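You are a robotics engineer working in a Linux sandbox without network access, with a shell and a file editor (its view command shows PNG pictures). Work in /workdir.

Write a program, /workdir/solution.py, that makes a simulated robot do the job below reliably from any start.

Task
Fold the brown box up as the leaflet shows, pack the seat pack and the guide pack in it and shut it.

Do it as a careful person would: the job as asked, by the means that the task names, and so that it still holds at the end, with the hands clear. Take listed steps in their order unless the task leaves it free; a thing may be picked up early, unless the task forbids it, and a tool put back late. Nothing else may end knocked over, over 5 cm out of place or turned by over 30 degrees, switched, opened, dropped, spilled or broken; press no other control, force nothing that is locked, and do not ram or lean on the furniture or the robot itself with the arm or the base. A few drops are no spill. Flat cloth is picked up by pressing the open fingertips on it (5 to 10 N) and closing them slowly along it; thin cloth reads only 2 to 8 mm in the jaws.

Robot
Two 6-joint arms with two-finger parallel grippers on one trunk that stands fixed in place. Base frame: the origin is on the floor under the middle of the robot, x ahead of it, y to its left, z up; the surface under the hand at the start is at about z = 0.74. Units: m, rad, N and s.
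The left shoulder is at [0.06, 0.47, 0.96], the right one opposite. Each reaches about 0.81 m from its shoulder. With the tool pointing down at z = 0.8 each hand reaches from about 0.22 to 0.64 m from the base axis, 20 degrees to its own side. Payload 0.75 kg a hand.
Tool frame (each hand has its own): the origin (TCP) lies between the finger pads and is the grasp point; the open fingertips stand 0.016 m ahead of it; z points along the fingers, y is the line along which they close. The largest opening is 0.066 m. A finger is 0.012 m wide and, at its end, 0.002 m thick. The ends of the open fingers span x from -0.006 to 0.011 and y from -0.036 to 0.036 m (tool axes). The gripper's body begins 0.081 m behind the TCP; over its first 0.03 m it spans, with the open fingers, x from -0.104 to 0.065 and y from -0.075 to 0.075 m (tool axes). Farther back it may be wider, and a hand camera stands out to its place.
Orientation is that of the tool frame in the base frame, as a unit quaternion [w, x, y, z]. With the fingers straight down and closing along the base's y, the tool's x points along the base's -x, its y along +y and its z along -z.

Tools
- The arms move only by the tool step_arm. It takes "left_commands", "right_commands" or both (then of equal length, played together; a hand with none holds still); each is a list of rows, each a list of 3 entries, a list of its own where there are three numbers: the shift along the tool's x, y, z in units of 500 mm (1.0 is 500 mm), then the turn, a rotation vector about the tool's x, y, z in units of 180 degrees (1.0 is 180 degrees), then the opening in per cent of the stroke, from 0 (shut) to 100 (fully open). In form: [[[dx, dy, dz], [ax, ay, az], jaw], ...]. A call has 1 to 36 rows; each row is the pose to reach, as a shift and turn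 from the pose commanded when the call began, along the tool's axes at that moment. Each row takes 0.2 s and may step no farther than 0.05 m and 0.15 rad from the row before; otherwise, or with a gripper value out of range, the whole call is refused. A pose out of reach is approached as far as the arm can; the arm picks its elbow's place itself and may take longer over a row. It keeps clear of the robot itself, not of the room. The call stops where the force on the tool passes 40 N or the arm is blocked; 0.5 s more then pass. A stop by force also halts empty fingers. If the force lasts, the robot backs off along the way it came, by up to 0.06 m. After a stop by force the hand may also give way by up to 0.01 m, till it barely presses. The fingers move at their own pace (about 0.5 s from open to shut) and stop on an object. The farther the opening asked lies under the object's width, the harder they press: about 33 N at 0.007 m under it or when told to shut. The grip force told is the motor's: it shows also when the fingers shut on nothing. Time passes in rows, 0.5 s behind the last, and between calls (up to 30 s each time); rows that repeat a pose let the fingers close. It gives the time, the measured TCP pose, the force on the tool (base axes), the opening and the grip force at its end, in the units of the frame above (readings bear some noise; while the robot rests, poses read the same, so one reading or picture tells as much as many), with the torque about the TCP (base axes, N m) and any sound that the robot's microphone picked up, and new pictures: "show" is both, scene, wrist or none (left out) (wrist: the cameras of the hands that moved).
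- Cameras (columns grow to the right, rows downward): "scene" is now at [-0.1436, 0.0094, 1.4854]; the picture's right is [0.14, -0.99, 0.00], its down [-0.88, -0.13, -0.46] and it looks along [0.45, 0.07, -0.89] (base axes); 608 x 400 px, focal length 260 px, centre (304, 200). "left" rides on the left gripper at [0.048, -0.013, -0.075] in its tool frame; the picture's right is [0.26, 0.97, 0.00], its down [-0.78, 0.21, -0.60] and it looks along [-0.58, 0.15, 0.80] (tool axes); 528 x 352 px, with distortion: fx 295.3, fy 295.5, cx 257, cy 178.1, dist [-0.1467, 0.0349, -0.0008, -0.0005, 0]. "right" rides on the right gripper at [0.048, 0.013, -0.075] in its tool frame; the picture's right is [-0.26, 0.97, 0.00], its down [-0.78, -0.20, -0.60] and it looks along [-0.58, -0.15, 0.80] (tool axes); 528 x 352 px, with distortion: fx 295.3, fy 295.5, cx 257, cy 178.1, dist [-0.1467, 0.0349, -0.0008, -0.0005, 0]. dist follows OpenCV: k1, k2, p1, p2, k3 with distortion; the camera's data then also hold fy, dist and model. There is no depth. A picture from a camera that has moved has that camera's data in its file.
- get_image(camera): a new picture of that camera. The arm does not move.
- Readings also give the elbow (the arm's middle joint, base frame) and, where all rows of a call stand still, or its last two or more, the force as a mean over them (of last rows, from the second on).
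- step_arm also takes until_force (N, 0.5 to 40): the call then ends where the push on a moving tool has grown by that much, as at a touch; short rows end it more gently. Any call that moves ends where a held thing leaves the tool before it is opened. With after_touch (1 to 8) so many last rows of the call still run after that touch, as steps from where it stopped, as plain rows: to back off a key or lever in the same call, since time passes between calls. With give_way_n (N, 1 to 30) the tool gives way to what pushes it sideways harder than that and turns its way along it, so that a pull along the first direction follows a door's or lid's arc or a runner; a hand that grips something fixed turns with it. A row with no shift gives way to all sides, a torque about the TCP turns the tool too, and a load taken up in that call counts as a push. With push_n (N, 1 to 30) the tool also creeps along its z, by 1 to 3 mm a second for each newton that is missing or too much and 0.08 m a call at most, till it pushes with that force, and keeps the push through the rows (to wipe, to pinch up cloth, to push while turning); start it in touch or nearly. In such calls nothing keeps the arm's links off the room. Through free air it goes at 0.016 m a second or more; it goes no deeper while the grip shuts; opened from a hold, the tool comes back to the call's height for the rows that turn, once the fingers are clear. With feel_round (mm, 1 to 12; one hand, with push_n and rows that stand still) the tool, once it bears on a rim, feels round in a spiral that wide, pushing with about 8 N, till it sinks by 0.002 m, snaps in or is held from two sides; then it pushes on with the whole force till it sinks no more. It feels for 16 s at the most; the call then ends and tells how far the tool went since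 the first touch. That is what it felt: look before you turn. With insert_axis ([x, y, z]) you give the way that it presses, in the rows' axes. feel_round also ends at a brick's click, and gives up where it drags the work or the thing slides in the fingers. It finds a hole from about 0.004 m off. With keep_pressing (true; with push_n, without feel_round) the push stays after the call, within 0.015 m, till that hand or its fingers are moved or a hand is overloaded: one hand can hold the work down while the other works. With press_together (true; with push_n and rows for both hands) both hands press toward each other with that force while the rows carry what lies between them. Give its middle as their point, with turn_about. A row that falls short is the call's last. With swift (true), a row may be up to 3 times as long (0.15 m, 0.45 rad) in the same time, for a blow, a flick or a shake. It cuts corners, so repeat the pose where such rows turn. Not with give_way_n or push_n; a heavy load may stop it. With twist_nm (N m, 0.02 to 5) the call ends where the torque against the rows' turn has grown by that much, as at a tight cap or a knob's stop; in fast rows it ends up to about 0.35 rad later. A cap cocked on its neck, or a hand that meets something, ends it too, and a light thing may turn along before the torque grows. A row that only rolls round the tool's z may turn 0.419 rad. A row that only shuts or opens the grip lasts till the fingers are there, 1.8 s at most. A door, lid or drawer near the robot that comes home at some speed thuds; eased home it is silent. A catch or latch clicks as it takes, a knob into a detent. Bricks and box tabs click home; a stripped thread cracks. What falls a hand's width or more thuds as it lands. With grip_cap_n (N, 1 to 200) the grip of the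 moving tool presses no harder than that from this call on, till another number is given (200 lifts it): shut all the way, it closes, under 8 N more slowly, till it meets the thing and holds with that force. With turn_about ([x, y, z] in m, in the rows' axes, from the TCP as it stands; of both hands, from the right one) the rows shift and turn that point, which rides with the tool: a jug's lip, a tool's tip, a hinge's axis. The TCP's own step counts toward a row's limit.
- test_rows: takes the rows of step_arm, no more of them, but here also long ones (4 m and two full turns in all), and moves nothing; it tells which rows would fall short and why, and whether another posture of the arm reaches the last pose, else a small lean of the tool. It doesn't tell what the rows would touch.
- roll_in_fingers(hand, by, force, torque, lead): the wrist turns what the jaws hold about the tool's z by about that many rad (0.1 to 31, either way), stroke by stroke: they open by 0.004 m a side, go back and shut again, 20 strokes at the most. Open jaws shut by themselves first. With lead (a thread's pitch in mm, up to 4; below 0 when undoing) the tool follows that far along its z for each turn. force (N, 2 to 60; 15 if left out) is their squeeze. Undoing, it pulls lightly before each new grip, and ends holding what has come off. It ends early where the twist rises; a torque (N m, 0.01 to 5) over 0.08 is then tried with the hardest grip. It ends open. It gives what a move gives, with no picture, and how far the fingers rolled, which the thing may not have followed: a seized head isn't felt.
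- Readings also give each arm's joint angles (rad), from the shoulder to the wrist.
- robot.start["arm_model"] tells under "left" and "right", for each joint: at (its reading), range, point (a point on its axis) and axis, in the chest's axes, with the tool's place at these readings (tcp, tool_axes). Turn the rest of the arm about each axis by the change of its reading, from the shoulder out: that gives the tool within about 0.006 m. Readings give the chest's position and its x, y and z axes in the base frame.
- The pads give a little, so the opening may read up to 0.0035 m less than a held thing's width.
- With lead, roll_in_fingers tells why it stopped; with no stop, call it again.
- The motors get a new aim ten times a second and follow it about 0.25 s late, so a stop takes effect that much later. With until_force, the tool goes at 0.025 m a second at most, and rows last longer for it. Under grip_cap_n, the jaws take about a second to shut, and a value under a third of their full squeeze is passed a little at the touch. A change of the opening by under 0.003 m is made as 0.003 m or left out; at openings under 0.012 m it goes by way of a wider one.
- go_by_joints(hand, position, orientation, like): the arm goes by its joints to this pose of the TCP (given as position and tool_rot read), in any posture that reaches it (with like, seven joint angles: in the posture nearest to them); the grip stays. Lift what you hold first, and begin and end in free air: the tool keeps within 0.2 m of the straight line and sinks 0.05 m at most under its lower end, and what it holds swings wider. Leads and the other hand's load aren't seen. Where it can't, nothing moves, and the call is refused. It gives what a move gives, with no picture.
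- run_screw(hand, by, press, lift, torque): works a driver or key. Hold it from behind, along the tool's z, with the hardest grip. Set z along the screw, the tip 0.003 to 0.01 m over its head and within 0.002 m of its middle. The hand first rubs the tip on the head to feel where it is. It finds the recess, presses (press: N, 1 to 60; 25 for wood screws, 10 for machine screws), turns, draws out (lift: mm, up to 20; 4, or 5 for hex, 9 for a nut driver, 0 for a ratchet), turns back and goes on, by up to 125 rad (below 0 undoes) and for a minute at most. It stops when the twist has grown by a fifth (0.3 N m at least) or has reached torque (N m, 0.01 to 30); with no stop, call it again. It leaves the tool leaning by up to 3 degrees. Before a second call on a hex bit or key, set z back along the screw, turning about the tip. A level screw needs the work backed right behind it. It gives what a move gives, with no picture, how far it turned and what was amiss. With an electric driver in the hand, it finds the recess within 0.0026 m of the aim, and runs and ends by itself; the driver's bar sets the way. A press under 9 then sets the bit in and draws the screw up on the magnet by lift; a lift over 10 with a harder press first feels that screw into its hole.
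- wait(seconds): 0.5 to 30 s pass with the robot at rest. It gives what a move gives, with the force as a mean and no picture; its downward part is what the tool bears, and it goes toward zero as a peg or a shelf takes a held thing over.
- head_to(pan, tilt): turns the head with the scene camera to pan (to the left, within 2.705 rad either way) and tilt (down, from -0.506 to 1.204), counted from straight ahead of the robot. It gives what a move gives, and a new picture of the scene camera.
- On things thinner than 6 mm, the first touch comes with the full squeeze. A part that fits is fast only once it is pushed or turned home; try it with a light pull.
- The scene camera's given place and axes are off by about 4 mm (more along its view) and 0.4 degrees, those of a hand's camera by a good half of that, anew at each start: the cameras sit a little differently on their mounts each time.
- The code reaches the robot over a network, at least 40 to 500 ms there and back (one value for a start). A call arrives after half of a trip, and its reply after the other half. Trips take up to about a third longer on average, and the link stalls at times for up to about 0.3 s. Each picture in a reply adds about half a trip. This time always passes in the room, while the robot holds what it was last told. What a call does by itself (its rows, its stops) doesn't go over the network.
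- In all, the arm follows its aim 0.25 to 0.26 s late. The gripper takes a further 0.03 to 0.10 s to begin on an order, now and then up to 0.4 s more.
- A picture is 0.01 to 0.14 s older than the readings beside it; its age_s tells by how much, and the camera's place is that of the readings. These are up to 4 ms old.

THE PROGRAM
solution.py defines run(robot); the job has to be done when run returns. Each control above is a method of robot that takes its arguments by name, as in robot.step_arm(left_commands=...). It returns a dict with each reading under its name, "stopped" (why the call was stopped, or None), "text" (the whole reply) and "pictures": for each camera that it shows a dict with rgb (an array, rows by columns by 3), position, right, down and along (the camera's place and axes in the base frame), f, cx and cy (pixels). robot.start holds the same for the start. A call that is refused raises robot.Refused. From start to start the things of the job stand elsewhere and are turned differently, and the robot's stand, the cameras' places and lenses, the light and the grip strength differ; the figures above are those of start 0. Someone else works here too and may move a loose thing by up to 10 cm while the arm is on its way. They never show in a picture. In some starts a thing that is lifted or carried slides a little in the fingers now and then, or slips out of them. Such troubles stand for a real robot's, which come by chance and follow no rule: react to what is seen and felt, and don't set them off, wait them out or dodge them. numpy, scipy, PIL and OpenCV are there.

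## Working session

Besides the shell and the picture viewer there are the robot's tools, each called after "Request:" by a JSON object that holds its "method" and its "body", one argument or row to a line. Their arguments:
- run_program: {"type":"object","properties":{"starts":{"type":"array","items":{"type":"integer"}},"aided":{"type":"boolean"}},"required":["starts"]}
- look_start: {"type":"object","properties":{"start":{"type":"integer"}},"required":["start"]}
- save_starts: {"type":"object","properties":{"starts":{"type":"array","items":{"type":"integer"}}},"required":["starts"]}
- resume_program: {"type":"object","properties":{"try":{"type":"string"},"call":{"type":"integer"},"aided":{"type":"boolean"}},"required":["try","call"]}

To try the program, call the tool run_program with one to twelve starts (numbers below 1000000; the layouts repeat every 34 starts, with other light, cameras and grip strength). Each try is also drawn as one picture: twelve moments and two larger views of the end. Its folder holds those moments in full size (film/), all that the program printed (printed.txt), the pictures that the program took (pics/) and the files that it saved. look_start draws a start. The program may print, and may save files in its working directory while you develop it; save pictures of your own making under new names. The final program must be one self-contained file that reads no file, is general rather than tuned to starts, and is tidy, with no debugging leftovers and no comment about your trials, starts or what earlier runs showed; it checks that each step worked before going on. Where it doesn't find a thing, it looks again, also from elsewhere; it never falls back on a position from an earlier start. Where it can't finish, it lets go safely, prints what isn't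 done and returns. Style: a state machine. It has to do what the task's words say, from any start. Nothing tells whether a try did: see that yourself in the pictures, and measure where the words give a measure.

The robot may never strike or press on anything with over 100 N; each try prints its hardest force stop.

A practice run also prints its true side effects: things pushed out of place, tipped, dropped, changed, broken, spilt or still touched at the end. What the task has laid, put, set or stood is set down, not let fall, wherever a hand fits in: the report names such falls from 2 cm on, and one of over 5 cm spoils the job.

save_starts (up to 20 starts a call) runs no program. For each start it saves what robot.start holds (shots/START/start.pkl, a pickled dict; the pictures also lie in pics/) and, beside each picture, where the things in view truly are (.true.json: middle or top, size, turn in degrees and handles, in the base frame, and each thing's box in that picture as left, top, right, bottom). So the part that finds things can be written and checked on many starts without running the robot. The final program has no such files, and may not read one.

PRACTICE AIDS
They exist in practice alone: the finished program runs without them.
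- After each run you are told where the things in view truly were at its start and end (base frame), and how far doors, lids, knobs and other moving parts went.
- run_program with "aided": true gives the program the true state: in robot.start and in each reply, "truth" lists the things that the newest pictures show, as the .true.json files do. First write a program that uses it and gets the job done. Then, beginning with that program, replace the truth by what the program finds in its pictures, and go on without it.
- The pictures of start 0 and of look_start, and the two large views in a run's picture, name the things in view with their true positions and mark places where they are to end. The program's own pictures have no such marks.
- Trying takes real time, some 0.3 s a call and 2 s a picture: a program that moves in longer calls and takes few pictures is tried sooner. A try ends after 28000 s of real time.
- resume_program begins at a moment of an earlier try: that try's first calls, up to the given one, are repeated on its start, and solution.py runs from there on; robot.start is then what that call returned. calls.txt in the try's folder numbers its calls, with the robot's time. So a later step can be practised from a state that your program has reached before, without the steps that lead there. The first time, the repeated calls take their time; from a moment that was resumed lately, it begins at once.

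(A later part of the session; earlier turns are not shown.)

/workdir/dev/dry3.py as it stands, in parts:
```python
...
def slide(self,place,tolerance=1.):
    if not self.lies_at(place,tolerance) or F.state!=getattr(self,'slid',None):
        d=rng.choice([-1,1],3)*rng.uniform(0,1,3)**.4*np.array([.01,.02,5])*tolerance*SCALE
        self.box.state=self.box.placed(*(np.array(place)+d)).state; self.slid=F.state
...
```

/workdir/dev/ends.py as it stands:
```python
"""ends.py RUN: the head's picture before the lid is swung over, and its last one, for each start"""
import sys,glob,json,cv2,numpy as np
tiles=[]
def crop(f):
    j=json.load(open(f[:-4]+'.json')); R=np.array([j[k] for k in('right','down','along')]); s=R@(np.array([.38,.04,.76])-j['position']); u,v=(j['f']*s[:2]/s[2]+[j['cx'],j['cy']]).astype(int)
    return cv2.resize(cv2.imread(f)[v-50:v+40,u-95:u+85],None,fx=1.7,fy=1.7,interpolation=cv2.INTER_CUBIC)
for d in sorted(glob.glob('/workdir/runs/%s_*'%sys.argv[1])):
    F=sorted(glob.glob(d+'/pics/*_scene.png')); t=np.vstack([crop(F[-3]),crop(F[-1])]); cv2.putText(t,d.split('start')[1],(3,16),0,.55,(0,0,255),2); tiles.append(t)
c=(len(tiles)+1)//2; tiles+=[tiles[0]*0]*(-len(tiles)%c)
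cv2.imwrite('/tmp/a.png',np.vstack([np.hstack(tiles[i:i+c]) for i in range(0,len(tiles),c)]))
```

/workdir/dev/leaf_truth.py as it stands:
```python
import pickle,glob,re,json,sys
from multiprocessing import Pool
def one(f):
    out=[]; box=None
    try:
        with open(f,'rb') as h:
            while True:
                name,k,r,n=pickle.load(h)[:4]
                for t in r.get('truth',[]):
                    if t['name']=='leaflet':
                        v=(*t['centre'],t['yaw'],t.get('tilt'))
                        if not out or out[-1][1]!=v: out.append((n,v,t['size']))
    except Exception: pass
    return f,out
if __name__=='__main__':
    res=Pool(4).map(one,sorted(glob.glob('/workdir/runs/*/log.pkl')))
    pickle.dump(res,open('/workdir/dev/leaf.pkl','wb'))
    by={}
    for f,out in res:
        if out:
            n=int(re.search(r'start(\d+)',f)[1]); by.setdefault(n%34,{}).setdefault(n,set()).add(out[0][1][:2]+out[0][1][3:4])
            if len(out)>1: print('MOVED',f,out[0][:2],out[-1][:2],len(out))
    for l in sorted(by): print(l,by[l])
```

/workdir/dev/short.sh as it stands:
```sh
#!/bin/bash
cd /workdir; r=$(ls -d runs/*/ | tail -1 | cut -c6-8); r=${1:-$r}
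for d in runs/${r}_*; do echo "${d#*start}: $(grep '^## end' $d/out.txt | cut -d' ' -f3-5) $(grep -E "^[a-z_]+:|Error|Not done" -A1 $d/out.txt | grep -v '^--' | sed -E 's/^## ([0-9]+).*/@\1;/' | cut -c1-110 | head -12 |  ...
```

Request:
{"method": "run_program", "body": {
  "starts": [200,268,269,258,263,265,240,256],
  "aided": true
}}

```text
start 200: the program ran to its end; ended at 1088 s after 445 calls; force stops 4, the hardest at 40 N; side effects: none; picture: runs/092_start200/film.png
truly, at the start (base frame, m): brown box middle [0.351, -0.226, 0.741], turned -179.0 degrees; seat pack middle [0.313, 0.166, 0.752], turned -140.0 degrees; brown box inside top [0.351, -0.228, 0.743], turned -179.0 degrees; guide pack middle [0.402, 0.108, 0.75], turned 178.0 degrees; brown box back wall middle [0.353, -0.32, 0.741], turned to -0.0 degrees (shut 90.0, open 0.0); brown box left side middle [0.454, -0.224, 0.741], turned to 0.0 degrees (shut 90.0, open 0.0); brown box inner wall middle [0.348, -0.084, 0.741], turned to 0.0 degrees (shut 90.0, open 0.0); brown box left back ear middle [0.455, -0.317, 0.741], turned to 0.0 degrees (shut 90.0, open 0.0); brown box wall top middle [0.348, -0.108, 0.741], turned to -0.0 degrees (shut 90.0, open 0.0); brown box right side middle [0.247, -0.229, 0.741], turned to 0.0 degrees (shut 90.0, open 0.0); brown box right back ear middle [0.25, -0.321, 0.741], turned to 0.0 degrees (shut 90.0, open 0.0); brown box front wall middle [0.349, -0.133, 0.741], turned to -0.0 degrees (shut 90.0, open 0.0); brown box lid middle [0.354, -0.408, 0.741], turned to 0.0 degrees (shut 90.0, open 0.0); brown box left lid wing middle [0.448, -0.408, 0.741], turned to 0.0 degrees (shut 90.0, open 0.0); brown box left front ear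 middle [0.451, -0.129, 0.741], turned to -0.0 degrees (shut 90.0, open 0.0); brown box right lid wing middle [0.261, -0.412, 0.741], turned to 0.0 degrees (shut 90.0, open 0.0)
truly, at the end (base frame, m): brown box inside top [0.368, 0.027, 0.743], turned -180.0 degrees; brown box wall top middle [0.368, 0.097, 0.785], turned to 90.5 degrees (shut 90.0, open 0.0); brown box front wall middle [0.368, 0.1, 0.763], turned to 89.3 degrees (shut 90.0, open 0.0); brown box back wall middle [0.368, -0.044, 0.763], turned to 89.1 degrees (shut 90.0, open 0.0); brown box inner wall middle [0.368, 0.093, 0.763], turned to 88.6 degrees (shut 90.0, open 0.0); leaflet middle [0.639, -0.17, 0.873], turned -103.0 degrees; brown box lid middle [0.368, 0.023, 0.781], turned to 93.7 degrees (shut 90.0, open 0.0); brown box right side middle [0.286, 0.028, 0.763], turned to 89.6 degrees (shut 90.0, open 0.0); brown box left side middle [0.45, 0.028, 0.763], turned to 89.6 degrees (shut 90.0, open 0.0)
truly, parts that move: brown box back wall turns from 90 (shut) to 0 (open) degrees: -0 at the start, -1 to 90.6 on the way, 89.1 at the end; brown box left side turns from 90 (shut) to 0 (open) degrees: 0 at the start, 0 to 142.7 on the way, 89.6 at the end; brown box inner wall turns from 90 (shut) to 0 (open) degrees: 0 at the start, 0 to 122.7 on the way, 88.6 at the end; brown box left back ear turns from 90 (shut) to 0 (open) degrees: 0 at the start, -19.1 to 147.2 on the way, 89.5 at the end; brown box wall top turns from 90 (shut) to 0 (open) degrees: -0 at the start, -0.1 to 94.5 on the way, 90.5 at the end; brown box right side turns from 90 (shut) to 0 (open) degrees: 0 at the start, 0 to 141.3 on the way, 89.6 at the end; brown box right back ear turns from 90 (shut) to 0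 (open) degrees: 0 at the start, -0.3 to 146 on the way, 89.5 at the end; brown box front wall turns from 90 (shut) to 0 (open) degrees: -0 at the start, -1.3 to 90.6 on the way, 89.3 at the end

start 268: the program ran to its end; ended at 1187 s after 469 calls; force stops 3, the hardest at 40 N; side effects: none; picture: runs/092_start268/film.png
truly, at the start (base frame, m): brown box middle [0.351, -0.226, 0.741], turned -179.0 degrees; seat pack middle [0.313, 0.166, 0.752], turned -140.0 degrees; brown box inside top [0.351, -0.228, 0.743], turned -179.0 degrees; guide pack middle [0.402, 0.108, 0.75], turned 178.0 degrees; brown box front wall middle [0.349, -0.133, 0.741], turned to -0.0 degrees (shut 90.0, open 0.0); brown box back wall middle [0.353, -0.32, 0.741], turned to -0.0 degrees (shut 90.0, open 0.0); brown box left side middle [0.454, -0.224, 0.741], turned to 0.0 degrees (shut 90.0, open 0.0); brown box right side middle [0.247, -0.229, 0.741], turned to 0.0 degrees (shut 90.0, open 0.0); brown box wall top middle [0.348, -0.108, 0.741], turned to -0.0 degrees (shut 90.0, open 0.0); brown box left front ear middle [0.451, -0.129, 0.741], turned to -0.0 degrees (shut 90.0, open 0.0); brown box left back ear middle [0.455, -0.317, 0.741], turned to 0.0 degrees (shut 90.0, open 0.0); brown box inner wall middle [0.348, -0.084, 0.741], turned to 0.0 degrees (shut 90.0, open 0.0); brown box right front ear middle [0.246, -0.133, 0.741], turned to -0.0 degrees (shut 90.0, open 0.0); brown box right back ear middle [0.25, -0.321, 0.741], turned to 0.0 degrees (shut 90.0, open 0.0); brown box lid middle [0.354, -0.408, 0.741], turned to 0.0 degrees (shut 90.0, open 0.0); brown box left lid wing middle [0.448, -0.408, 0.741], turned to 0.0 degrees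 (shut 90.0, open 0.0)
truly, at the end (base frame, m): brown box inside top [0.371, 0.027, 0.743], turned 180.0 degrees; brown box wall top middle [0.371, 0.097, 0.784], turned to 91.2 degrees (shut 90.0, open 0.0); brown box front wall middle [0.371, 0.101, 0.763], turned to 89.3 degrees (shut 90.0, open 0.0); brown box back wall middle [0.371, -0.043, 0.763], turned to 89.5 degrees (shut 90.0, open 0.0); brown box inner wall middle [0.371, 0.094, 0.763], turned to 87.8 degrees (shut 90.0, open 0.0); leaflet middle [0.637, -0.17, 0.873], turned -103.0 degrees; brown box lid middle [0.371, 0.023, 0.782], turned to 92.8 degrees (shut 90.0, open 0.0); brown box right side middle [0.289, 0.029, 0.763], turned to 89.5 degrees (shut 90.0, open 0.0); brown box left side middle [0.453, 0.028, 0.763], turned to 89.4 degrees (shut 90.0, open 0.0)
truly, parts that move: brown box front wall turns from 90 (shut) to 0 (open) degrees: -0 at the start, -4 to 90.7 on the way, 89.3 at the end; brown box back wall turns from 90 (shut) to 0 (open) degrees: -0 at the start, -1 to 90.6 on the way, 89.5 at the end; brown box left side turns from 90 (shut) to 0 (open) degrees: 0 at the start, 0 to 143.4 on the way, 89.4 at the end; brown box right side turns from 90 (shut) to 0 (open) degrees: 0 at the start, 0 to 142.4 on the way, 89.5 at the end; brown box wall top turns from 90 (shut) to 0 (open) degrees: -0 at the start, -0.1 to 95 on the way, 91.2 at the end; brown box left front ear turns from 90 (shut) to 0 (open) degrees: -0 at the start, -20.9 to 145.5 on the way, 89.6 at the end; brown box left back ear turns from 90 (shut) to 0 (open) degrees: 0 at the start, -20.9 to 146.2 on the way, 89.5 at the end; brown box inner wall turns from 90 (shut) to 0 (open) degrees: 0 at the start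, 0 to 121.8 on the way, 87.8 at the end

start 269: the program ran to its end; ended at 1081 s after 426 calls; force stops 1, the hardest at 40 N; side effects: none; picture: runs/092_start269/film.png
truly, at the start (base frame, m): brown box middle [0.402, -0.123, 0.741], turned 176.0 degrees; seat pack middle [0.31, 0.24, 0.752], turned -22.0 degrees; brown box inside top [0.401, -0.124, 0.743], turned 176.0 degrees; guide pack middle [0.486, 0.213, 0.75], turned 150.0 degrees; brown box right side middle [0.299, -0.116, 0.741], turned to 0.0 degrees (shut 90.0, open 0.0); brown box right front ear middle [0.305, -0.021, 0.741], turned to -0.0 degrees (shut 90.0, open 0.0); brown box right back ear middle [0.293, -0.208, 0.741], turned to 0.0 degrees (shut 90.0, open 0.0); brown box front wall middle [0.408, -0.03, 0.741], turned to -0.0 degrees (shut 90.0, open 0.0); brown box wall top middle [0.409, -0.005, 0.741], turned to -0.0 degrees (shut 90.0, open 0.0); brown box inner wall middle [0.411, 0.02, 0.741], turned to 0.0 degrees (shut 90.0, open 0.0); brown box back wall middle [0.395, -0.216, 0.741], turned to -0.0 degrees (shut 90.0, open 0.0); brown box right lid wing middle [0.297, -0.3, 0.741], turned to 0.0 degrees (shut 90.0, open 0.0); brown box left side middle [0.504, -0.129, 0.741], turned to 0.0 degrees (shut 90.0, open 0.0); brown box left front ear middle [0.51, -0.034, 0.741], turned to -0.0 degrees (shut 90.0, open 0.0); brown box lid middle [0.39, -0.304, 0.741], turned to 0.0 degrees (shut 90.0, open 0.0); brown box left back ear middle [0.498, -0.222, 0.741], turned to 0.0 degrees (shut 90.0, open 0.0)
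truly, at the end (base frame, m): brown box inside top [0.371, 0.03, 0.743], turned -180.0 degrees; brown box wall top middle [0.371, 0.1, 0.784], turned to 91.2 degrees (shut 90.0, open 0.0); brown box front wall middle [0.371, 0.104, 0.763], turned to 89.3 degrees (shut 90.0, open 0.0); brown box back wall middle [0.372, -0.039, 0.763], turned to 90.5 degrees (shut 90.0, open 0.0); brown box inner wall middle [0.371, 0.097, 0.763], turned to 87.9 degrees (shut 90.0, open 0.0); brown box lid middle [0.371, 0.027, 0.781], turned to 92.3 degrees (shut 90.0, open 0.0); brown box right lid wing middle [0.293, 0.029, 0.765], turned to 87.5 degrees (shut 90.0, open 0.0); brown box right side middle [0.289, 0.031, 0.763], turned to 89.4 degrees (shut 90.0, open 0.0); leaflet middle [0.683, -0.168, 0.873], turned -104.0 degrees; brown box left side middle [0.453, 0.033, 0.763], turned to 89.4 degrees (shut 90.0, open 0.0)
truly, parts that move: brown box right side turns from 90 (shut) to 0 (open) degrees: 0 at the start, 0 to 144.7 on the way, 89.4 at the end; brown box right front ear turns from 90 (shut) to 0 (open) degrees: -0 at the start, -24.6 to 146.2 on the way, 89.5 at the end; brown box right back ear turns from 90 (shut) to 0 (open) degrees: 0 at the start, -24.5 to 146.4 on the way, 90 at the end; brown box front wall turns from 90 (shut) to 0 (open) degrees: -0 at the start, -4.9 to 90.7 on the way, 89.3 at the end; brown box wall top turns from 90 (shut) to 0 (open) degrees: -0 at the start, -0.1 to 94.9 on the way, 91.2 at the end; brown box inner wall turns from 90 (shut) to 0 (open) degrees: 0 at the start, 0 to 121.6 on the way, 87.9 at the end; brown box back wall turns from 90 (shut) to 0 (open) degrees: -0 at the start, -1.1 to 90.6 on the way, 90.5 at the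 end; brown box right lid wing turns from 90 (shut) to 0 (open) degrees: 0 at the start, -0.2 to 144 on the way, 87.5 at the end

start 258: the program ran to its end; ended at 1342 s after 520 calls; force stops 2, the hardest at 40 N; side effects: none; picture: runs/092_start258/film.png
truly, at the start (base frame, m): brown box middle [0.342, -0.165, 0.741], turned 15.0 degrees; seat pack middle [0.316, 0.238, 0.752], turned -174.0 degrees; brown box inside top [0.342, -0.163, 0.743], turned 15.0 degrees; guide pack middle [0.436, 0.153, 0.75], turned -103.0 degrees; brown box lid flap middle [0.273, 0.09, 0.741], turned to 0.0 degrees (shut 90.0, open 0.0); brown box right lid wing middle [0.384, 0.037, 0.741], turned to 0.0 degrees (shut 90.0, open 0.0); brown box lid middle [0.295, 0.01, 0.741], turned to 0.0 degrees (shut 90.0, open 0.0); brown box left side middle [0.243, -0.192, 0.741], turned to 0.0 degrees (shut 90.0, open 0.0); brown box front wall middle [0.367, -0.255, 0.741], turned to -0.0 degrees (shut 90.0, open 0.0); brown box left front ear middle [0.268, -0.284, 0.741], turned to -0.0 degrees (shut 90.0, open 0.0); brown box back wall middle [0.318, -0.075, 0.741], turned to -0.0 degrees (shut 90.0, open 0.0); brown box wall top middle [0.374, -0.279, 0.741], turned to -0.0 degrees (shut 90.0, open 0.0); brown box right back ear middle [0.417, -0.048, 0.741], turned to 0.0 degrees (shut 90.0, open 0.0); brown box left back ear middle [0.219, -0.103, 0.741], turned to 0.0 degrees (shut 90.0, open 0.0); brown box inner wall middle [0.38, -0.303, 0.741], turned to 0.0 degrees (shut 90.0, open 0.0); brown box right side middle [0.442, -0.138, 0.741], turned to 0.0 degrees (shut 90.0, open 0.0)
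truly, at the end (base frame, m): brown box inside top [0.372, 0.032, 0.743], turned -179.0 degrees; brown box wall top middle [0.371, 0.102, 0.785], turned to 90.0 degrees (shut 90.0, open 0.0); brown box front wall middle [0.371, 0.105, 0.763], turned to 89.3 degrees (shut 90.0, open 0.0); brown box back wall middle [0.373, -0.038, 0.763], turned to 89.7 degrees (shut 90.0, open 0.0); brown box inner wall middle [0.371, 0.098, 0.763], turned to 89.1 degrees (shut 90.0, open 0.0); brown box lid middle [0.372, 0.028, 0.782], turned to 92.7 degrees (shut 90.0, open 0.0); brown box right side middle [0.29, 0.032, 0.763], turned to 89.5 degrees (shut 90.0, open 0.0); leaflet middle [0.656, -0.081, 0.873], turned -82.0 degrees; brown box left side middle [0.454, 0.035, 0.763], turned to 89.5 degrees (shut 90.0, open 0.0)
truly, parts that move: brown box lid flap turns from 90 (shut) to 0 (open) degrees: 0 at the start, -14.5 to 134.2 on the way, 87.4 at the end; brown box right lid wing turns from 90 (shut) to 0 (open) degrees: 0 at the start, -0.4 to 144.8 on the way, 87.5 at the end; brown box lid turns from 90 (shut) to 0 (open) degrees: 0 at the start, -1 to 93.3 on the way, 92.7 at the end; brown box left side turns from 90 (shut) to 0 (open) degrees: 0 at the start, 0 to 140.7 on the way, 89.5 at the end; brown box front wall turns from 90 (shut) to 0 (open) degrees: -0 at the start, -3.7 to 90.6 on the way, 89.3 at the end; brown box left front ear turns from 90 (shut) to 0 (open) degrees: -0 at the start, -13.3 to 145.9 on the way, 89.6 at the end; brown box back wall turns from 90 (shut) to 0 (open) degrees: -0 at the start, -1 to 90.7 on the way, 89.7 at the end; brown box wall top turns from 90 (shut) to 0 (open) degrees: -0 at the start, -0.1 to 94.3 on the way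, 90 at the end

start 263: the program ran to its end; ended at 1304 s after 480 calls; force stops 1, the hardest at 40 N; side effects: none; picture: runs/092_start263/film.png
truly, at the start (base frame, m): brown box middle [0.364, -0.237, 0.741], turned 53.0 degrees; seat pack middle [0.31, 0.22, 0.752], turned -136.0 degrees; brown box inside top [0.362, -0.236, 0.743], turned 53.0 degrees; guide pack middle [0.418, 0.239, 0.75], turned 19.0 degrees; brown box front wall middle [0.438, -0.293, 0.741], turned to -0.0 degrees (shut 90.0, open 0.0); brown box wall top middle [0.458, -0.308, 0.741], turned to -0.0 degrees (shut 90.0, open 0.0); brown box inner wall middle [0.478, -0.322, 0.741], turned to 0.0 degrees (shut 90.0, open 0.0); brown box right front ear middle [0.502, -0.212, 0.741], turned to -0.0 degrees (shut 90.0, open 0.0); brown box right side middle [0.426, -0.154, 0.741], turned to 0.0 degrees (shut 90.0, open 0.0); brown box left front ear middle [0.378, -0.376, 0.741], turned to -0.0 degrees (shut 90.0, open 0.0); brown box left side middle [0.302, -0.319, 0.741], turned to 0.0 degrees (shut 90.0, open 0.0); brown box right lid wing middle [0.272, -0.052, 0.741], turned to 0.0 degrees (shut 90.0, open 0.0); brown box back wall middle [0.289, -0.181, 0.741], turned to -0.0 degrees (shut 90.0, open 0.0); brown box right back ear middle [0.351, -0.099, 0.741], turned to 0.0 degrees (shut 90.0, open 0.0); brown box left back ear middle [0.228, -0.264, 0.741], turned to 0.0 degrees (shut 90.0, open 0.0); leaflet middle [0.673, -0.086, 0.873], turned -98.0 degrees
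truly, at the end (base frame, m): brown box inside top [0.371, 0.029, 0.743], turned 180.0 degrees; brown box wall top middle [0.372, 0.099, 0.784], turned to 91.2 degrees (shut 90.0, open 0.0); brown box front wall middle [0.372, 0.102, 0.763], turned to 89.3 degrees (shut 90.0, open 0.0); brown box back wall middle [0.371, -0.041, 0.763], turned to 90.4 degrees (shut 90.0, open 0.0); brown box inner wall middle [0.372, 0.095, 0.763], turned to 87.9 degrees (shut 90.0, open 0.0); brown box lid middle [0.371, 0.026, 0.781], turned to 92.5 degrees (shut 90.0, open 0.0); brown box right side middle [0.29, 0.031, 0.763], turned to 89.4 degrees (shut 90.0, open 0.0); brown box left side middle [0.453, 0.03, 0.763], turned to 89.4 degrees (shut 90.0, open 0.0); leaflet middle [0.673, -0.086, 0.873], turned -98.0 degrees
truly, parts that move: brown box front wall turns from 90 (shut) to 0 (open) degrees: -0 at the start, -4.8 to 90.7 on the way, 89.3 at the end; brown box wall top turns from 90 (shut) to 0 (open) degrees: -0 at the start, -0.1 to 95.1 on the way, 91.2 at the end; brown box inner wall turns from 90 (shut) to 0 (open) degrees: 0 at the start, 0 to 121.8 on the way, 87.9 at the end; brown box right front ear turns from 90 (shut) to 0 (open) degrees: -0 at the start, -22.1 to 146.2 on the way, 89.5 at the end; brown box right side turns from 90 (shut) to 0 (open) degrees: 0 at the start, 0 to 143.8 on the way, 89.4 at the end; brown box left front ear turns from 90 (shut) to 0 (open) degrees: -0 at the start, -14.1 to 145.2 on the way, 89.6 at the end; brown box left side turns from 90 (shut) to 0 (open) degrees: 0 at the start, 0 to 141.1 on the way, 89.4 at the end; brown box right lid wing turns from 90 (shut) to 0 (open) degrees: 0 at the start, 0 to 144.7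 on the way, 87.5 at the end

start 265: the program ran to its end; ended at 1375 s after 490 calls; force stops 2, the hardest at 40 N; side effects: none; picture: runs/092_start265/film.png
truly, at the start (base frame, m): brown box middle [0.478, -0.174, 0.741], turned 40.0 degrees; seat pack middle [0.342, 0.134, 0.752], turned -116.0 degrees; brown box inside top [0.477, -0.173, 0.743], turned 40.0 degrees; guide pack middle [0.477, 0.109, 0.75], turned -26.0 degrees; brown box left back ear middle [0.34, -0.168, 0.741], turned to 0.0 degrees (shut 90.0, open 0.0); brown box left side middle [0.399, -0.24, 0.741], turned to 0.0 degrees (shut 90.0, open 0.0); brown box back wall middle [0.419, -0.102, 0.741], turned to -0.0 degrees (shut 90.0, open 0.0); brown box left lid wing middle [0.289, -0.092, 0.741], turned to 0.0 degrees (shut 90.0, open 0.0); brown box lid middle [0.363, -0.034, 0.741], turned to 0.0 degrees (shut 90.0, open 0.0); brown box left front ear middle [0.459, -0.313, 0.741], turned to -0.0 degrees (shut 90.0, open 0.0); brown box front wall middle [0.538, -0.246, 0.741], turned to -0.0 degrees (shut 90.0, open 0.0); brown box lid flap middle [0.31, 0.03, 0.741], turned to 0.0 degrees (shut 90.0, open 0.0); brown box right back ear middle [0.499, -0.037, 0.741], turned to 0.0 degrees (shut 90.0, open 0.0); brown box right side middle [0.558, -0.109, 0.741], turned to 0.0 degrees (shut 90.0, open 0.0); brown box wall top middle [0.553, -0.265, 0.741], turned to -0.0 degrees (shut 90.0, open 0.0); brown box right lid wing middle [0.433, 0.027, 0.741], turned to 0.0 degrees (shut 90.0, open 0.0)
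truly, at the end (base frame, m): brown box inside top [0.37, 0.032, 0.743], turned 180.0 degrees; brown box wall top middle [0.37, 0.102, 0.784], turned to 91.1 degrees (shut 90.0, open 0.0); brown box front wall middle [0.37, 0.105, 0.763], turned to 89.3 degrees (shut 90.0, open 0.0); brown box back wall middle [0.37, -0.038, 0.763], turned to 89.5 degrees (shut 90.0, open 0.0); brown box inner wall middle [0.37, 0.098, 0.763], turned to 88.0 degrees (shut 90.0, open 0.0); brown box lid middle [0.37, 0.028, 0.782], turned to 93.0 degrees (shut 90.0, open 0.0); brown box right lid wing middle [0.292, 0.03, 0.765], turned to 87.5 degrees (shut 90.0, open 0.0); brown box right side middle [0.288, 0.033, 0.763], turned to 89.5 degrees (shut 90.0, open 0.0); brown box left side middle [0.451, 0.033, 0.763], turned to 89.5 degrees (shut 90.0, open 0.0); leaflet middle [0.757, -0.232, 0.873], turned -83.0 degrees
truly, parts that move: brown box left back ear turns from 90 (shut) to 0 (open) degrees: 0 at the start, -10.8 to 147 on the way, 86.7 at the end; brown box left side turns from 90 (shut) to 0 (open) degrees: 0 at the start, 0 to 139.5 on the way, 89.5 at the end; brown box back wall turns from 90 (shut) to 0 (open) degrees: -0 at the start, -1 to 90.6 on the way, 89.5 at the end; brown box left lid wing turns from 90 (shut) to 0 (open) degrees: 0 at the start, 0 to 143.3 on the way, 87.5 at the end; brown box lid turns from 90 (shut) to 0 (open) degrees: 0 at the start, -1.1 to 93.2 on the way, 93 at the end; brown box left front ear turns from 90 (shut) to 0 (open) degrees: -0 at the start, -10.8 to 146.8 on the way, 89.6 at the end; brown box front wall turns from 90 (shut) to 0 (open) degrees: -0 at the start, -3.5 to 90.6 on the way, 89.3 at the end; brown box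 lid flap turns from 90 (shut) to 0 (open) degrees: 0 at the start, -11.1 to 134.2 on the way, 87.1 at the end

start 240: the program ran to its end; ended at 1085 s after 417 calls; force stops 1, the hardest at 40 N; side effects: none; picture: runs/092_start240/film.png
truly, at the start (base frame, m): brown box middle [0.449, -0.182, 0.741], turned -137.0 degrees; seat pack middle [0.362, 0.152, 0.752], turned 99.0 degrees; brown box inside top [0.451, -0.184, 0.743], turned -137.0 degrees; guide pack middle [0.477, 0.201, 0.75], turned -59.0 degrees; brown box right back ear middle [0.438, -0.32, 0.741], turned to 0.0 degrees (shut 90.0, open 0.0); brown box right side middle [0.374, -0.253, 0.741], turned to 0.0 degrees (shut 90.0, open 0.0); brown box back wall middle [0.513, -0.25, 0.741], turned to -0.0 degrees (shut 90.0, open 0.0); brown box right lid wing middle [0.507, -0.38, 0.741], turned to 0.0 degrees (shut 90.0, open 0.0); brown box lid middle [0.573, -0.315, 0.741], turned to 0.0 degrees (shut 90.0, open 0.0); brown box right front ear middle [0.309, -0.183, 0.741], turned to -0.0 degrees (shut 90.0, open 0.0); brown box front wall middle [0.386, -0.114, 0.741], turned to -0.0 degrees (shut 90.0, open 0.0); brown box inner wall middle [0.352, -0.078, 0.741], turned to 0.0 degrees (shut 90.0, open 0.0); brown box left back ear middle [0.588, -0.18, 0.741], turned to 0.0 degrees (shut 90.0, open 0.0); brown box left front ear middle [0.46, -0.042, 0.741], turned to -0.0 degrees (shut 90.0, open 0.0); brown box left side middle [0.525, -0.112, 0.741], turned to 0.0 degrees (shut 90.0, open 0.0); brown box wall top middle [0.369, -0.096, 0.741], turned to -0.0 degrees (shut 90.0, open 0.0)
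truly, at the end (base frame, m): brown box wall top middle [0.366, 0.099, 0.785], turned to 90.6 degrees (shut 90.0, open 0.0); brown box front wall middle [0.366, 0.102, 0.763], turned to 89.3 degrees (shut 90.0, open 0.0); brown box back wall middle [0.366, -0.042, 0.763], turned to 88.3 degrees (shut 90.0, open 0.0); brown box inner wall middle [0.366, 0.095, 0.763], turned to 88.4 degrees (shut 90.0, open 0.0); brown box lid flap middle [0.366, 0.091, 0.765], turned to 87.2 degrees (shut 90.0, open 0.0); brown box lid middle [0.366, 0.024, 0.783], turned to 92.6 degrees (shut 90.0, open 0.0); brown box right side middle [0.284, 0.03, 0.763], turned to 89.5 degrees (shut 90.0, open 0.0); brown box left side middle [0.448, 0.03, 0.763], turned to 89.4 degrees (shut 90.0, open 0.0); leaflet middle [0.745, -0.137, 0.873], turned -74.0 degrees
truly, parts that move: brown box right back ear turns from 90 (shut) to 0 (open) degrees: 0 at the start, -24 to 145.9 on the way, 89.4 at the end; brown box right side turns from 90 (shut) to 0 (open) degrees: 0 at the start, 0 to 144.5 on the way, 89.5 at the end; brown box back wall turns from 90 (shut) to 0 (open) degrees: -0 at the start, -0.9 to 90.7 on the way, 88.3 at the end; brown box right lid wing turns from 90 (shut) to 0 (open) degrees: 0 at the start, -0.1 to 144.4 on the way, 87.4 at the end; brown box lid turns from 90 (shut) to 0 (open) degrees: 0 at the start, -1.1 to 92.6 on the way, 92.6 at the end; brown box right front ear turns from 90 (shut) to 0 (open) degrees: -0 at the start, -24 to 146 on the way, 89.5 at the end; brown box front wall turns from 90 (shut) to 0 (open) degrees: -0 at the start, -3.3 to 90.6 on the way, 89.3 at the end; brown box inner wall turns from 90 (shut) to 0 (open) degrees: 0 at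 the start, 0 to 120.9 on the way, 88.4 at the end

start 256: the program ran to its end; ended at 1094 s after 434 calls; force stops 0; side effects: none; picture: runs/092_start256/film.png
truly, at the start (base frame, m): brown box middle [0.376, 0.014, 0.741], turned -146.0 degrees; seat pack middle [0.34, 0.221, 0.752], turned 35.0 degrees; brown box inside top [0.377, 0.013, 0.743], turned -146.0 degrees; guide pack middle [0.459, 0.2, 0.75], turned -12.0 degrees; brown box left front ear middle [0.407, 0.151, 0.741], turned to -0.0 degrees (shut 90.0, open 0.0); brown box inner wall middle [0.295, 0.132, 0.741], turned to 0.0 degrees (shut 90.0, open 0.0); brown box wall top middle [0.309, 0.112, 0.741], turned to -0.0 degrees (shut 90.0, open 0.0); brown box right side middle [0.29, -0.044, 0.741], turned to 0.0 degrees (shut 90.0, open 0.0); brown box front wall middle [0.323, 0.091, 0.741], turned to -0.0 degrees (shut 90.0, open 0.0); brown box back wall middle [0.428, -0.063, 0.741], turned to -0.0 degrees (shut 90.0, open 0.0); brown box right back ear middle [0.343, -0.121, 0.741], turned to 0.0 degrees (shut 90.0, open 0.0); brown box right front ear middle [0.237, 0.035, 0.741], turned to -0.0 degrees (shut 90.0, open 0.0); brown box left side middle [0.461, 0.072, 0.741], turned to 0.0 degrees (shut 90.0, open 0.0); brown box left back ear middle [0.513, -0.005, 0.741], turned to 0.0 degrees (shut 90.0, open 0.0); brown box lid middle [0.478, -0.136, 0.741], turned to 0.0 degrees (shut 90.0, open 0.0); brown box right lid wing middle [0.402, -0.191, 0.741], turned to 0.0 degrees (shut 90.0, open 0.0)
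truly, at the end (base frame, m): brown box inside top [0.373, 0.028, 0.743], turned -180.0 degrees; brown box wall top middle [0.373, 0.099, 0.785], turned to 90.4 degrees (shut 90.0, open 0.0); brown box front wall middle [0.373, 0.102, 0.763], turned to 89.3 degrees (shut 90.0, open 0.0); brown box back wall middle [0.374, -0.041, 0.763], turned to 89.9 degrees (shut 90.0, open 0.0); brown box inner wall middle [0.373, 0.095, 0.763], turned to 88.6 degrees (shut 90.0, open 0.0); brown box lid middle [0.373, 0.025, 0.781], turned to 92.9 degrees (shut 90.0, open 0.0); brown box right side middle [0.292, 0.03, 0.763], turned to 89.5 degrees (shut 90.0, open 0.0); brown box left side middle [0.455, 0.03, 0.763], turned to 89.5 degrees (shut 90.0, open 0.0); leaflet middle [0.688, -0.081, 0.873], turned -80.0 degrees
truly, parts that move: brown box left front ear turns from 90 (shut) to 0 (open) degrees: -0 at the start, -13.3 to 144.7 on the way, 89.5 at the end; brown box inner wall turns from 90 (shut) to 0 (open) degrees: 0 at the start, 0 to 121.9 on the way, 88.6 at the end; brown box wall top turns from 90 (shut) to 0 (open) degrees: -0 at the start, -0.1 to 94.5 on the way, 90.4 at the end; brown box right side turns from 90 (shut) to 0 (open) degrees: 0 at the start, 0 to 142.7 on the way, 89.5 at the end; brown box front wall turns from 90 (shut) to 0 (open) degrees: -0 at the start, -3.9 to 90.7 on the way, 89.3 at the end; brown box back wall turns from 90 (shut) to 0 (open) degrees: -0 at the start, -0.9 to 90.6 on the way, 89.9 at the end; brown box right back ear turns from 90 (shut) to 0 (open) degrees: 0 at the start, -19.1 to 146.5 on the way, 91.2 at the end; brown box right front ear turns from 90 (shut) to 0 (open) degrees: -0 at the start, -19.1 to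 145.4 on the way, 89.5 at the end
```

```bash
cd /workdir && dev/short.sh 092; python3 dev/leaf_truth.py | grep MOVED; for r in runs/092_*; do echo -n "$r: slides "; grep -c "slide.lift" $r/out.txt; grep -h STOP $r/out.txt | grep -v "left the tool" | cut -c1-170; done; awk '/## .* fold_lid/,/## .* pack/' runs/092_start268/out.txt | cut -c1-170 | grep -v "^  m.*approach\|watch"; python3 dev/ends.py 092
```

```text
200: 445 t 1087 
240: 417 t 1084 
256: 434 t 1093 clear_table: the guide pack is not where it was @54; 
258: 520 t 1342 
263: 480 t 1303 
265: 490 t 1373 clear_table: the left hand reads a width of 0.0 mm @66; 
268: 469 t 1186 clear_table: stopped in row 11 (left hand): the held thing left the tool; the commanded pose is now the measur @68; pack: the seat pack is not where it was @394; 
269: 426 t 1080 pack: stopped in row 8 (left hand): the held thing left the tool; the commanded pose is now the measured one @351; 
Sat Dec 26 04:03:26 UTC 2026
MOVED /workdir/runs/014_start17/log.pkl ('', (0.701, -0.083, 0.873, -109.0, 0)) ('', (0.712, -0.086, 0.873, -107.0, 0)) 4
MOVED /workdir/runs/055_start20/log.pkl (52, (0.656, -0.081, 0.873, -82.0, 0)) (138, (0.656, -0.077, 0.873, -83.0, 0)) 2
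MOVED /workdir/runs/083_start132/log.pkl (0, (0.636, -0.17, 0.873, -103.0, 0)) (383, (0.651, 0.008, 0.873, -110.0, 0)) 4
MOVED /workdir/runs/092_start200/log.pkl (85, (0.636, -0.17, 0.873, -103.0, 0)) (210, (0.639, -0.17, 0.873, -103.0, 0)) 2
MOVED /workdir/runs/092_start268/log.pkl (1, (0.636, -0.17, 0.873, -103.0, 0)) (209, (0.637, -0.17, 0.873, -103.0, 0)) 2
runs/092_start200: slides 6
  m 146 raise_sides.pinch r[-88.7 -19.0 103.5] e[0 1 2] F[2 2 -7] w66.1 side- 22 STOP stopped in row 1 (right hand): the force on the tool passed 
  m 158 raise_sides.pinch r[-69.6 -21.1 8.6] e[-0 -1 -1] F[2 -2 1] w18.5 box[415 -135 -7] side- 26 STOP stopped in row 7 (right hand): the force on the tool passed  STOP 
  m 317 seat_front.press l[11.2 67.3 44.0] e[1 0 -2] F[-2 2 -18] w66.1 top 93 inner 88 STOP stopped in row 15 (left hand): the force on the tool passed 
runs/092_start240: slides 4
  m 289 seat_front.press l[11.4 67.5 44.7] e[1 0 -1] F[-2 1 -20] w66.0 top 92 inner 89 side- 89 STOP stopped in row 15 (left hand): the force on the tool passed 
runs/092_start256: slides 5
runs/092_start258: slides 13
  m 391 seat_front.press l[9.9 67.6 43.9] e[-0 1 -2] F[-1 2 -22] w66.0 top 91 inner 90 STOP stopped in row 15 (left hand): the force on the tool passed 
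  m 398 seat_front.press l[-9.2 68.0 43.1] e[1 1 -2] F[-2 2 -20] w66.0 top 94 inner 86 STOP stopped in row 15 (left hand): the force on the tool passed 
runs/092_start263: slides 11
  m 352 seat_front.press l[10.9 66.4 44.6] e[1 -1 -1] F[-2 2 -18] w65.3 top 91 inner 89 side+ 89 STOP stopped in row 15 (left hand): the force on the tool passed 
runs/092_start265: slides 8
  m 236 raise_sides.pinch r[-55.1 -21.0 9.2] e[-3 -1 -0] F[5 1 -4] w24.4 side- 140 fe- -12 be- -12 STOP stopped in row 4 (right hand): the force on the tool passed 
  m 362 seat_front.press l[11.3 66.7 43.4] e[1 -0 -2] F[-2 2 -21] w65.9 top 94 inner 87 STOP stopped in row 15 (left hand): the force on the tool passed 
runs/092_start268: slides 5
  m 198 slide.drag r[-20.3 -76.3 1.6] e[-2 1 -0] F[2 -2 -11] w66.0 box[377 -187 -3]  STOP stopped in row 10 (right hand): the force on the tool passed
  m 320 seat_front.press l[10.2 66.2 43.8] e[0 -1 -2] F[-2 2 -20] w65.4 top 94 inner 87 side+ 90 side- 90 STOP stopped in row 15 (left hand): the force on the tool passed
  m 327 seat_front.press l[-7.9 67.0 43.9] e[2 -0 -2] F[-3 3 -14] w65.4 top 95 STOP stopped in row 15 (left hand): the force on the tool passed 
runs/092_start269: slides 5
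  m 275 seat_front.press l[10.5 67.5 44.1] e[1 0 -1] F[-2 2 -19] w65.6 top 95 inner 86 STOP stopped in row 15 (left hand): the force on the tool passed 
## 342 fold_lid t 805 real 973  
 v 345 grip.approach brown sl ok 0.86 moved[-0 0 -0] err[-2.3 0.2 0.3] top 88/94 inner 92/85 side+ 86/90 side- 85/90 fe- 86/90 |  
  m 346 clamp.grip l[-28.8 62.2 29.7] e[1 -6 5] F[3 -1 -5] w8.4 box[373 -44 0] inner 87 
  m 347 fold_lid.steer l[-43.4 5.2 29.3] e[3 -1 5] F[-1 -0 -5] w8.4 box[377 -89 16]  
 v 350 grip.approach brown sr ok 0.70 moved[3 -4 -0] err[-3.0 0.5 0.3] top 88/93 inner 92/87 side+ 86/90 side- 85/90 fe+ 86/90 fe- 86/90 |  
  m 351 crease.grip r[-101.4 -200.7 73.1] e[2 -1 -0] F[3 2 -3] w1.8  
  m 352 fold_lid.crease r[-54.6 -168.7 114.1] e[1 -1 1] F[1 -1 4] w1.8 back 44 flap -12 wing- 144 
  m 354 fold_lid.crease r[-78.1 -189.2 95.8] e[1 -3 -0] F[2 1 0] w1.8 back 30 flap -1 wing- 86 
  m 355 crease.release r[-82.3 -244.0 170.8] e[-1 -1 -1] F[-2 -2 4] w20.7  
 v 359 fold_lid.check_crease brown slr ok 0.82 moved[1 -2 -0] err[-1.7 -0.2 0.6] top 88/93 inner 92/87 side+ 87/90 side- 85/90 fe+ 86/90 fe- 86/90 |  
  m 360 fold_lid.steer l[0.6 78.5 28.8] e[-3 -2 5] F[0 3 -2] w8.4 box[362 -91 -20]  
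 v 363 grip.approach brown sr ok 0.94 moved[0 0 0] err[-1.4 0.1 0.4] top 88/93 inner 92/87 side- 85/90 fe+ 86/90 fe- 86/90 |  
  m 364 crease.grip r[103.3 -200.5 70.8] e[0 -0 -1] F[-0 1 -0] w1.8 box[361 -89 -20]  
  m 365 fold_lid.crease r[56.5 -136.2 133.2] e[1 -1 -1] F[-2 -0 8] w1.8 lid 4 flap -8 wing+ 144 
  m 367 fold_lid.crease r[78.2 -187.6 95.2] e[-1 0 1] F[-2 -5 8] w1.8 lid -1 flap -1 wing+ 87 
  m 368 crease.release r[80.4 -245.9 169.0] e[-1 -1 -1] F[-1 -3 4] w20.7  
 v 372 fold_lid.check_crease brown slr ok 0.97 moved[-0 1 -0] err[-1.4 0.1 0.2] top 88/93 inner 92/87 side- 84/90 fe+ 86/90 fe- 86/90 |  
  m 373 fold_lid.steer l[-29.1 39.8 27.7] e[3 -1 4] F[-2 0 -5] w8.4 box[380 -110 -1]  
 v 376 grip.approach brown sr ok 0.89 moved[-0 -1 -0] err[-1.7 -0.9 0.6] top 88/93 inner 92/87 side- 84/90 fe+ 86/90 fe- 86/90 |  
  m 377 crease.grip r[-0.5 -242.7 93.3] e[-0 0 -1] F[0 1 -0] w1.8  
  m 378 fold_lid.crease r[0.8 -223.3 54.8] e[1 2 -0] F[-0 0 3] w1.8 back 15 flap 133 
  m 380 fold_lid.crease r[-0.5 -219.7 102.4] e[-0 0 -1] F[-1 -2 -4] w1.8 flap 80 
  m 381 crease.release r[-0.7 -203.4 150.2] e[-1 1 -1] F[-2 0 7] w20.7  
 v 385 fold_lid.check_crease brown slr ok 0.89 moved[-0 -1 -0] err[-1.5 -0.2 0.3] top 88/93 inner 92/87 side- 84/90 fe+ 86/90 fe- 86/90 |  
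  m 386 fold_lid.steer l[-43.5 208.5 27.8] e[0 -5 5] F[0 2 -6] w8.4 box[371 28 0]  
  m 387 fold_lid.release l[-58.6 73.5 67.1] e[-1 -1 0] F[-2 3 3] w32.4 top 92 
## 387 pack t 946 real 1183  
```

View /tmp/a.png

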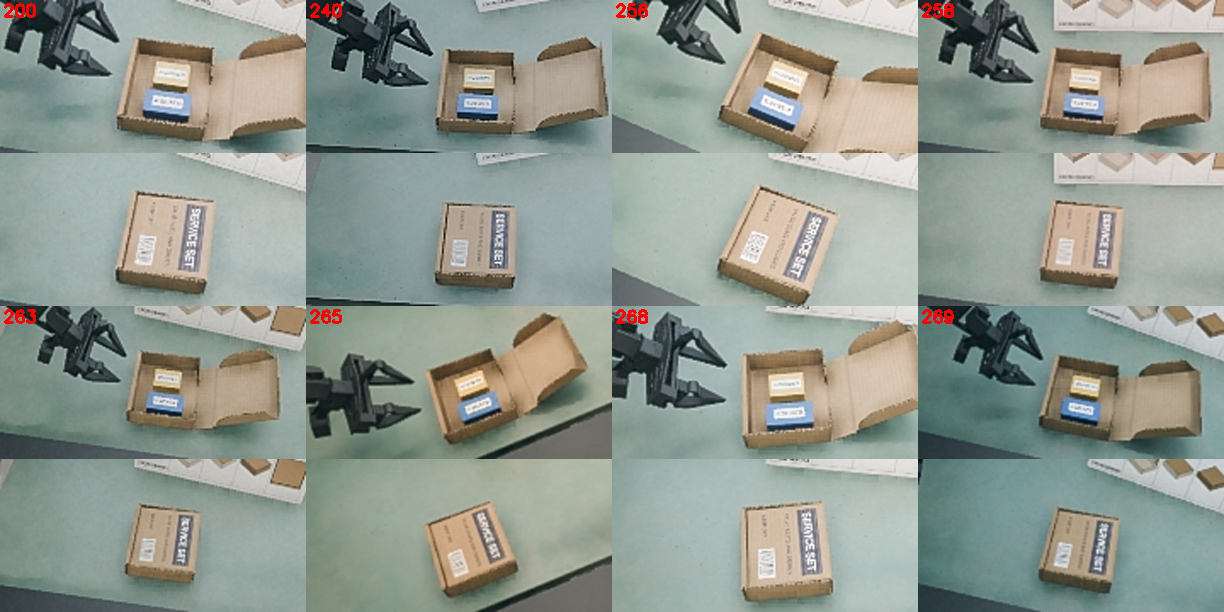

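```bash
cd /workdir && python3 dev/build.py final && cp solution.py /tmp/solution_093.py; ls -d runs/*_start21[2-9] runs/*_start22[0-3] 2>/dev/null
```

```text
built
```

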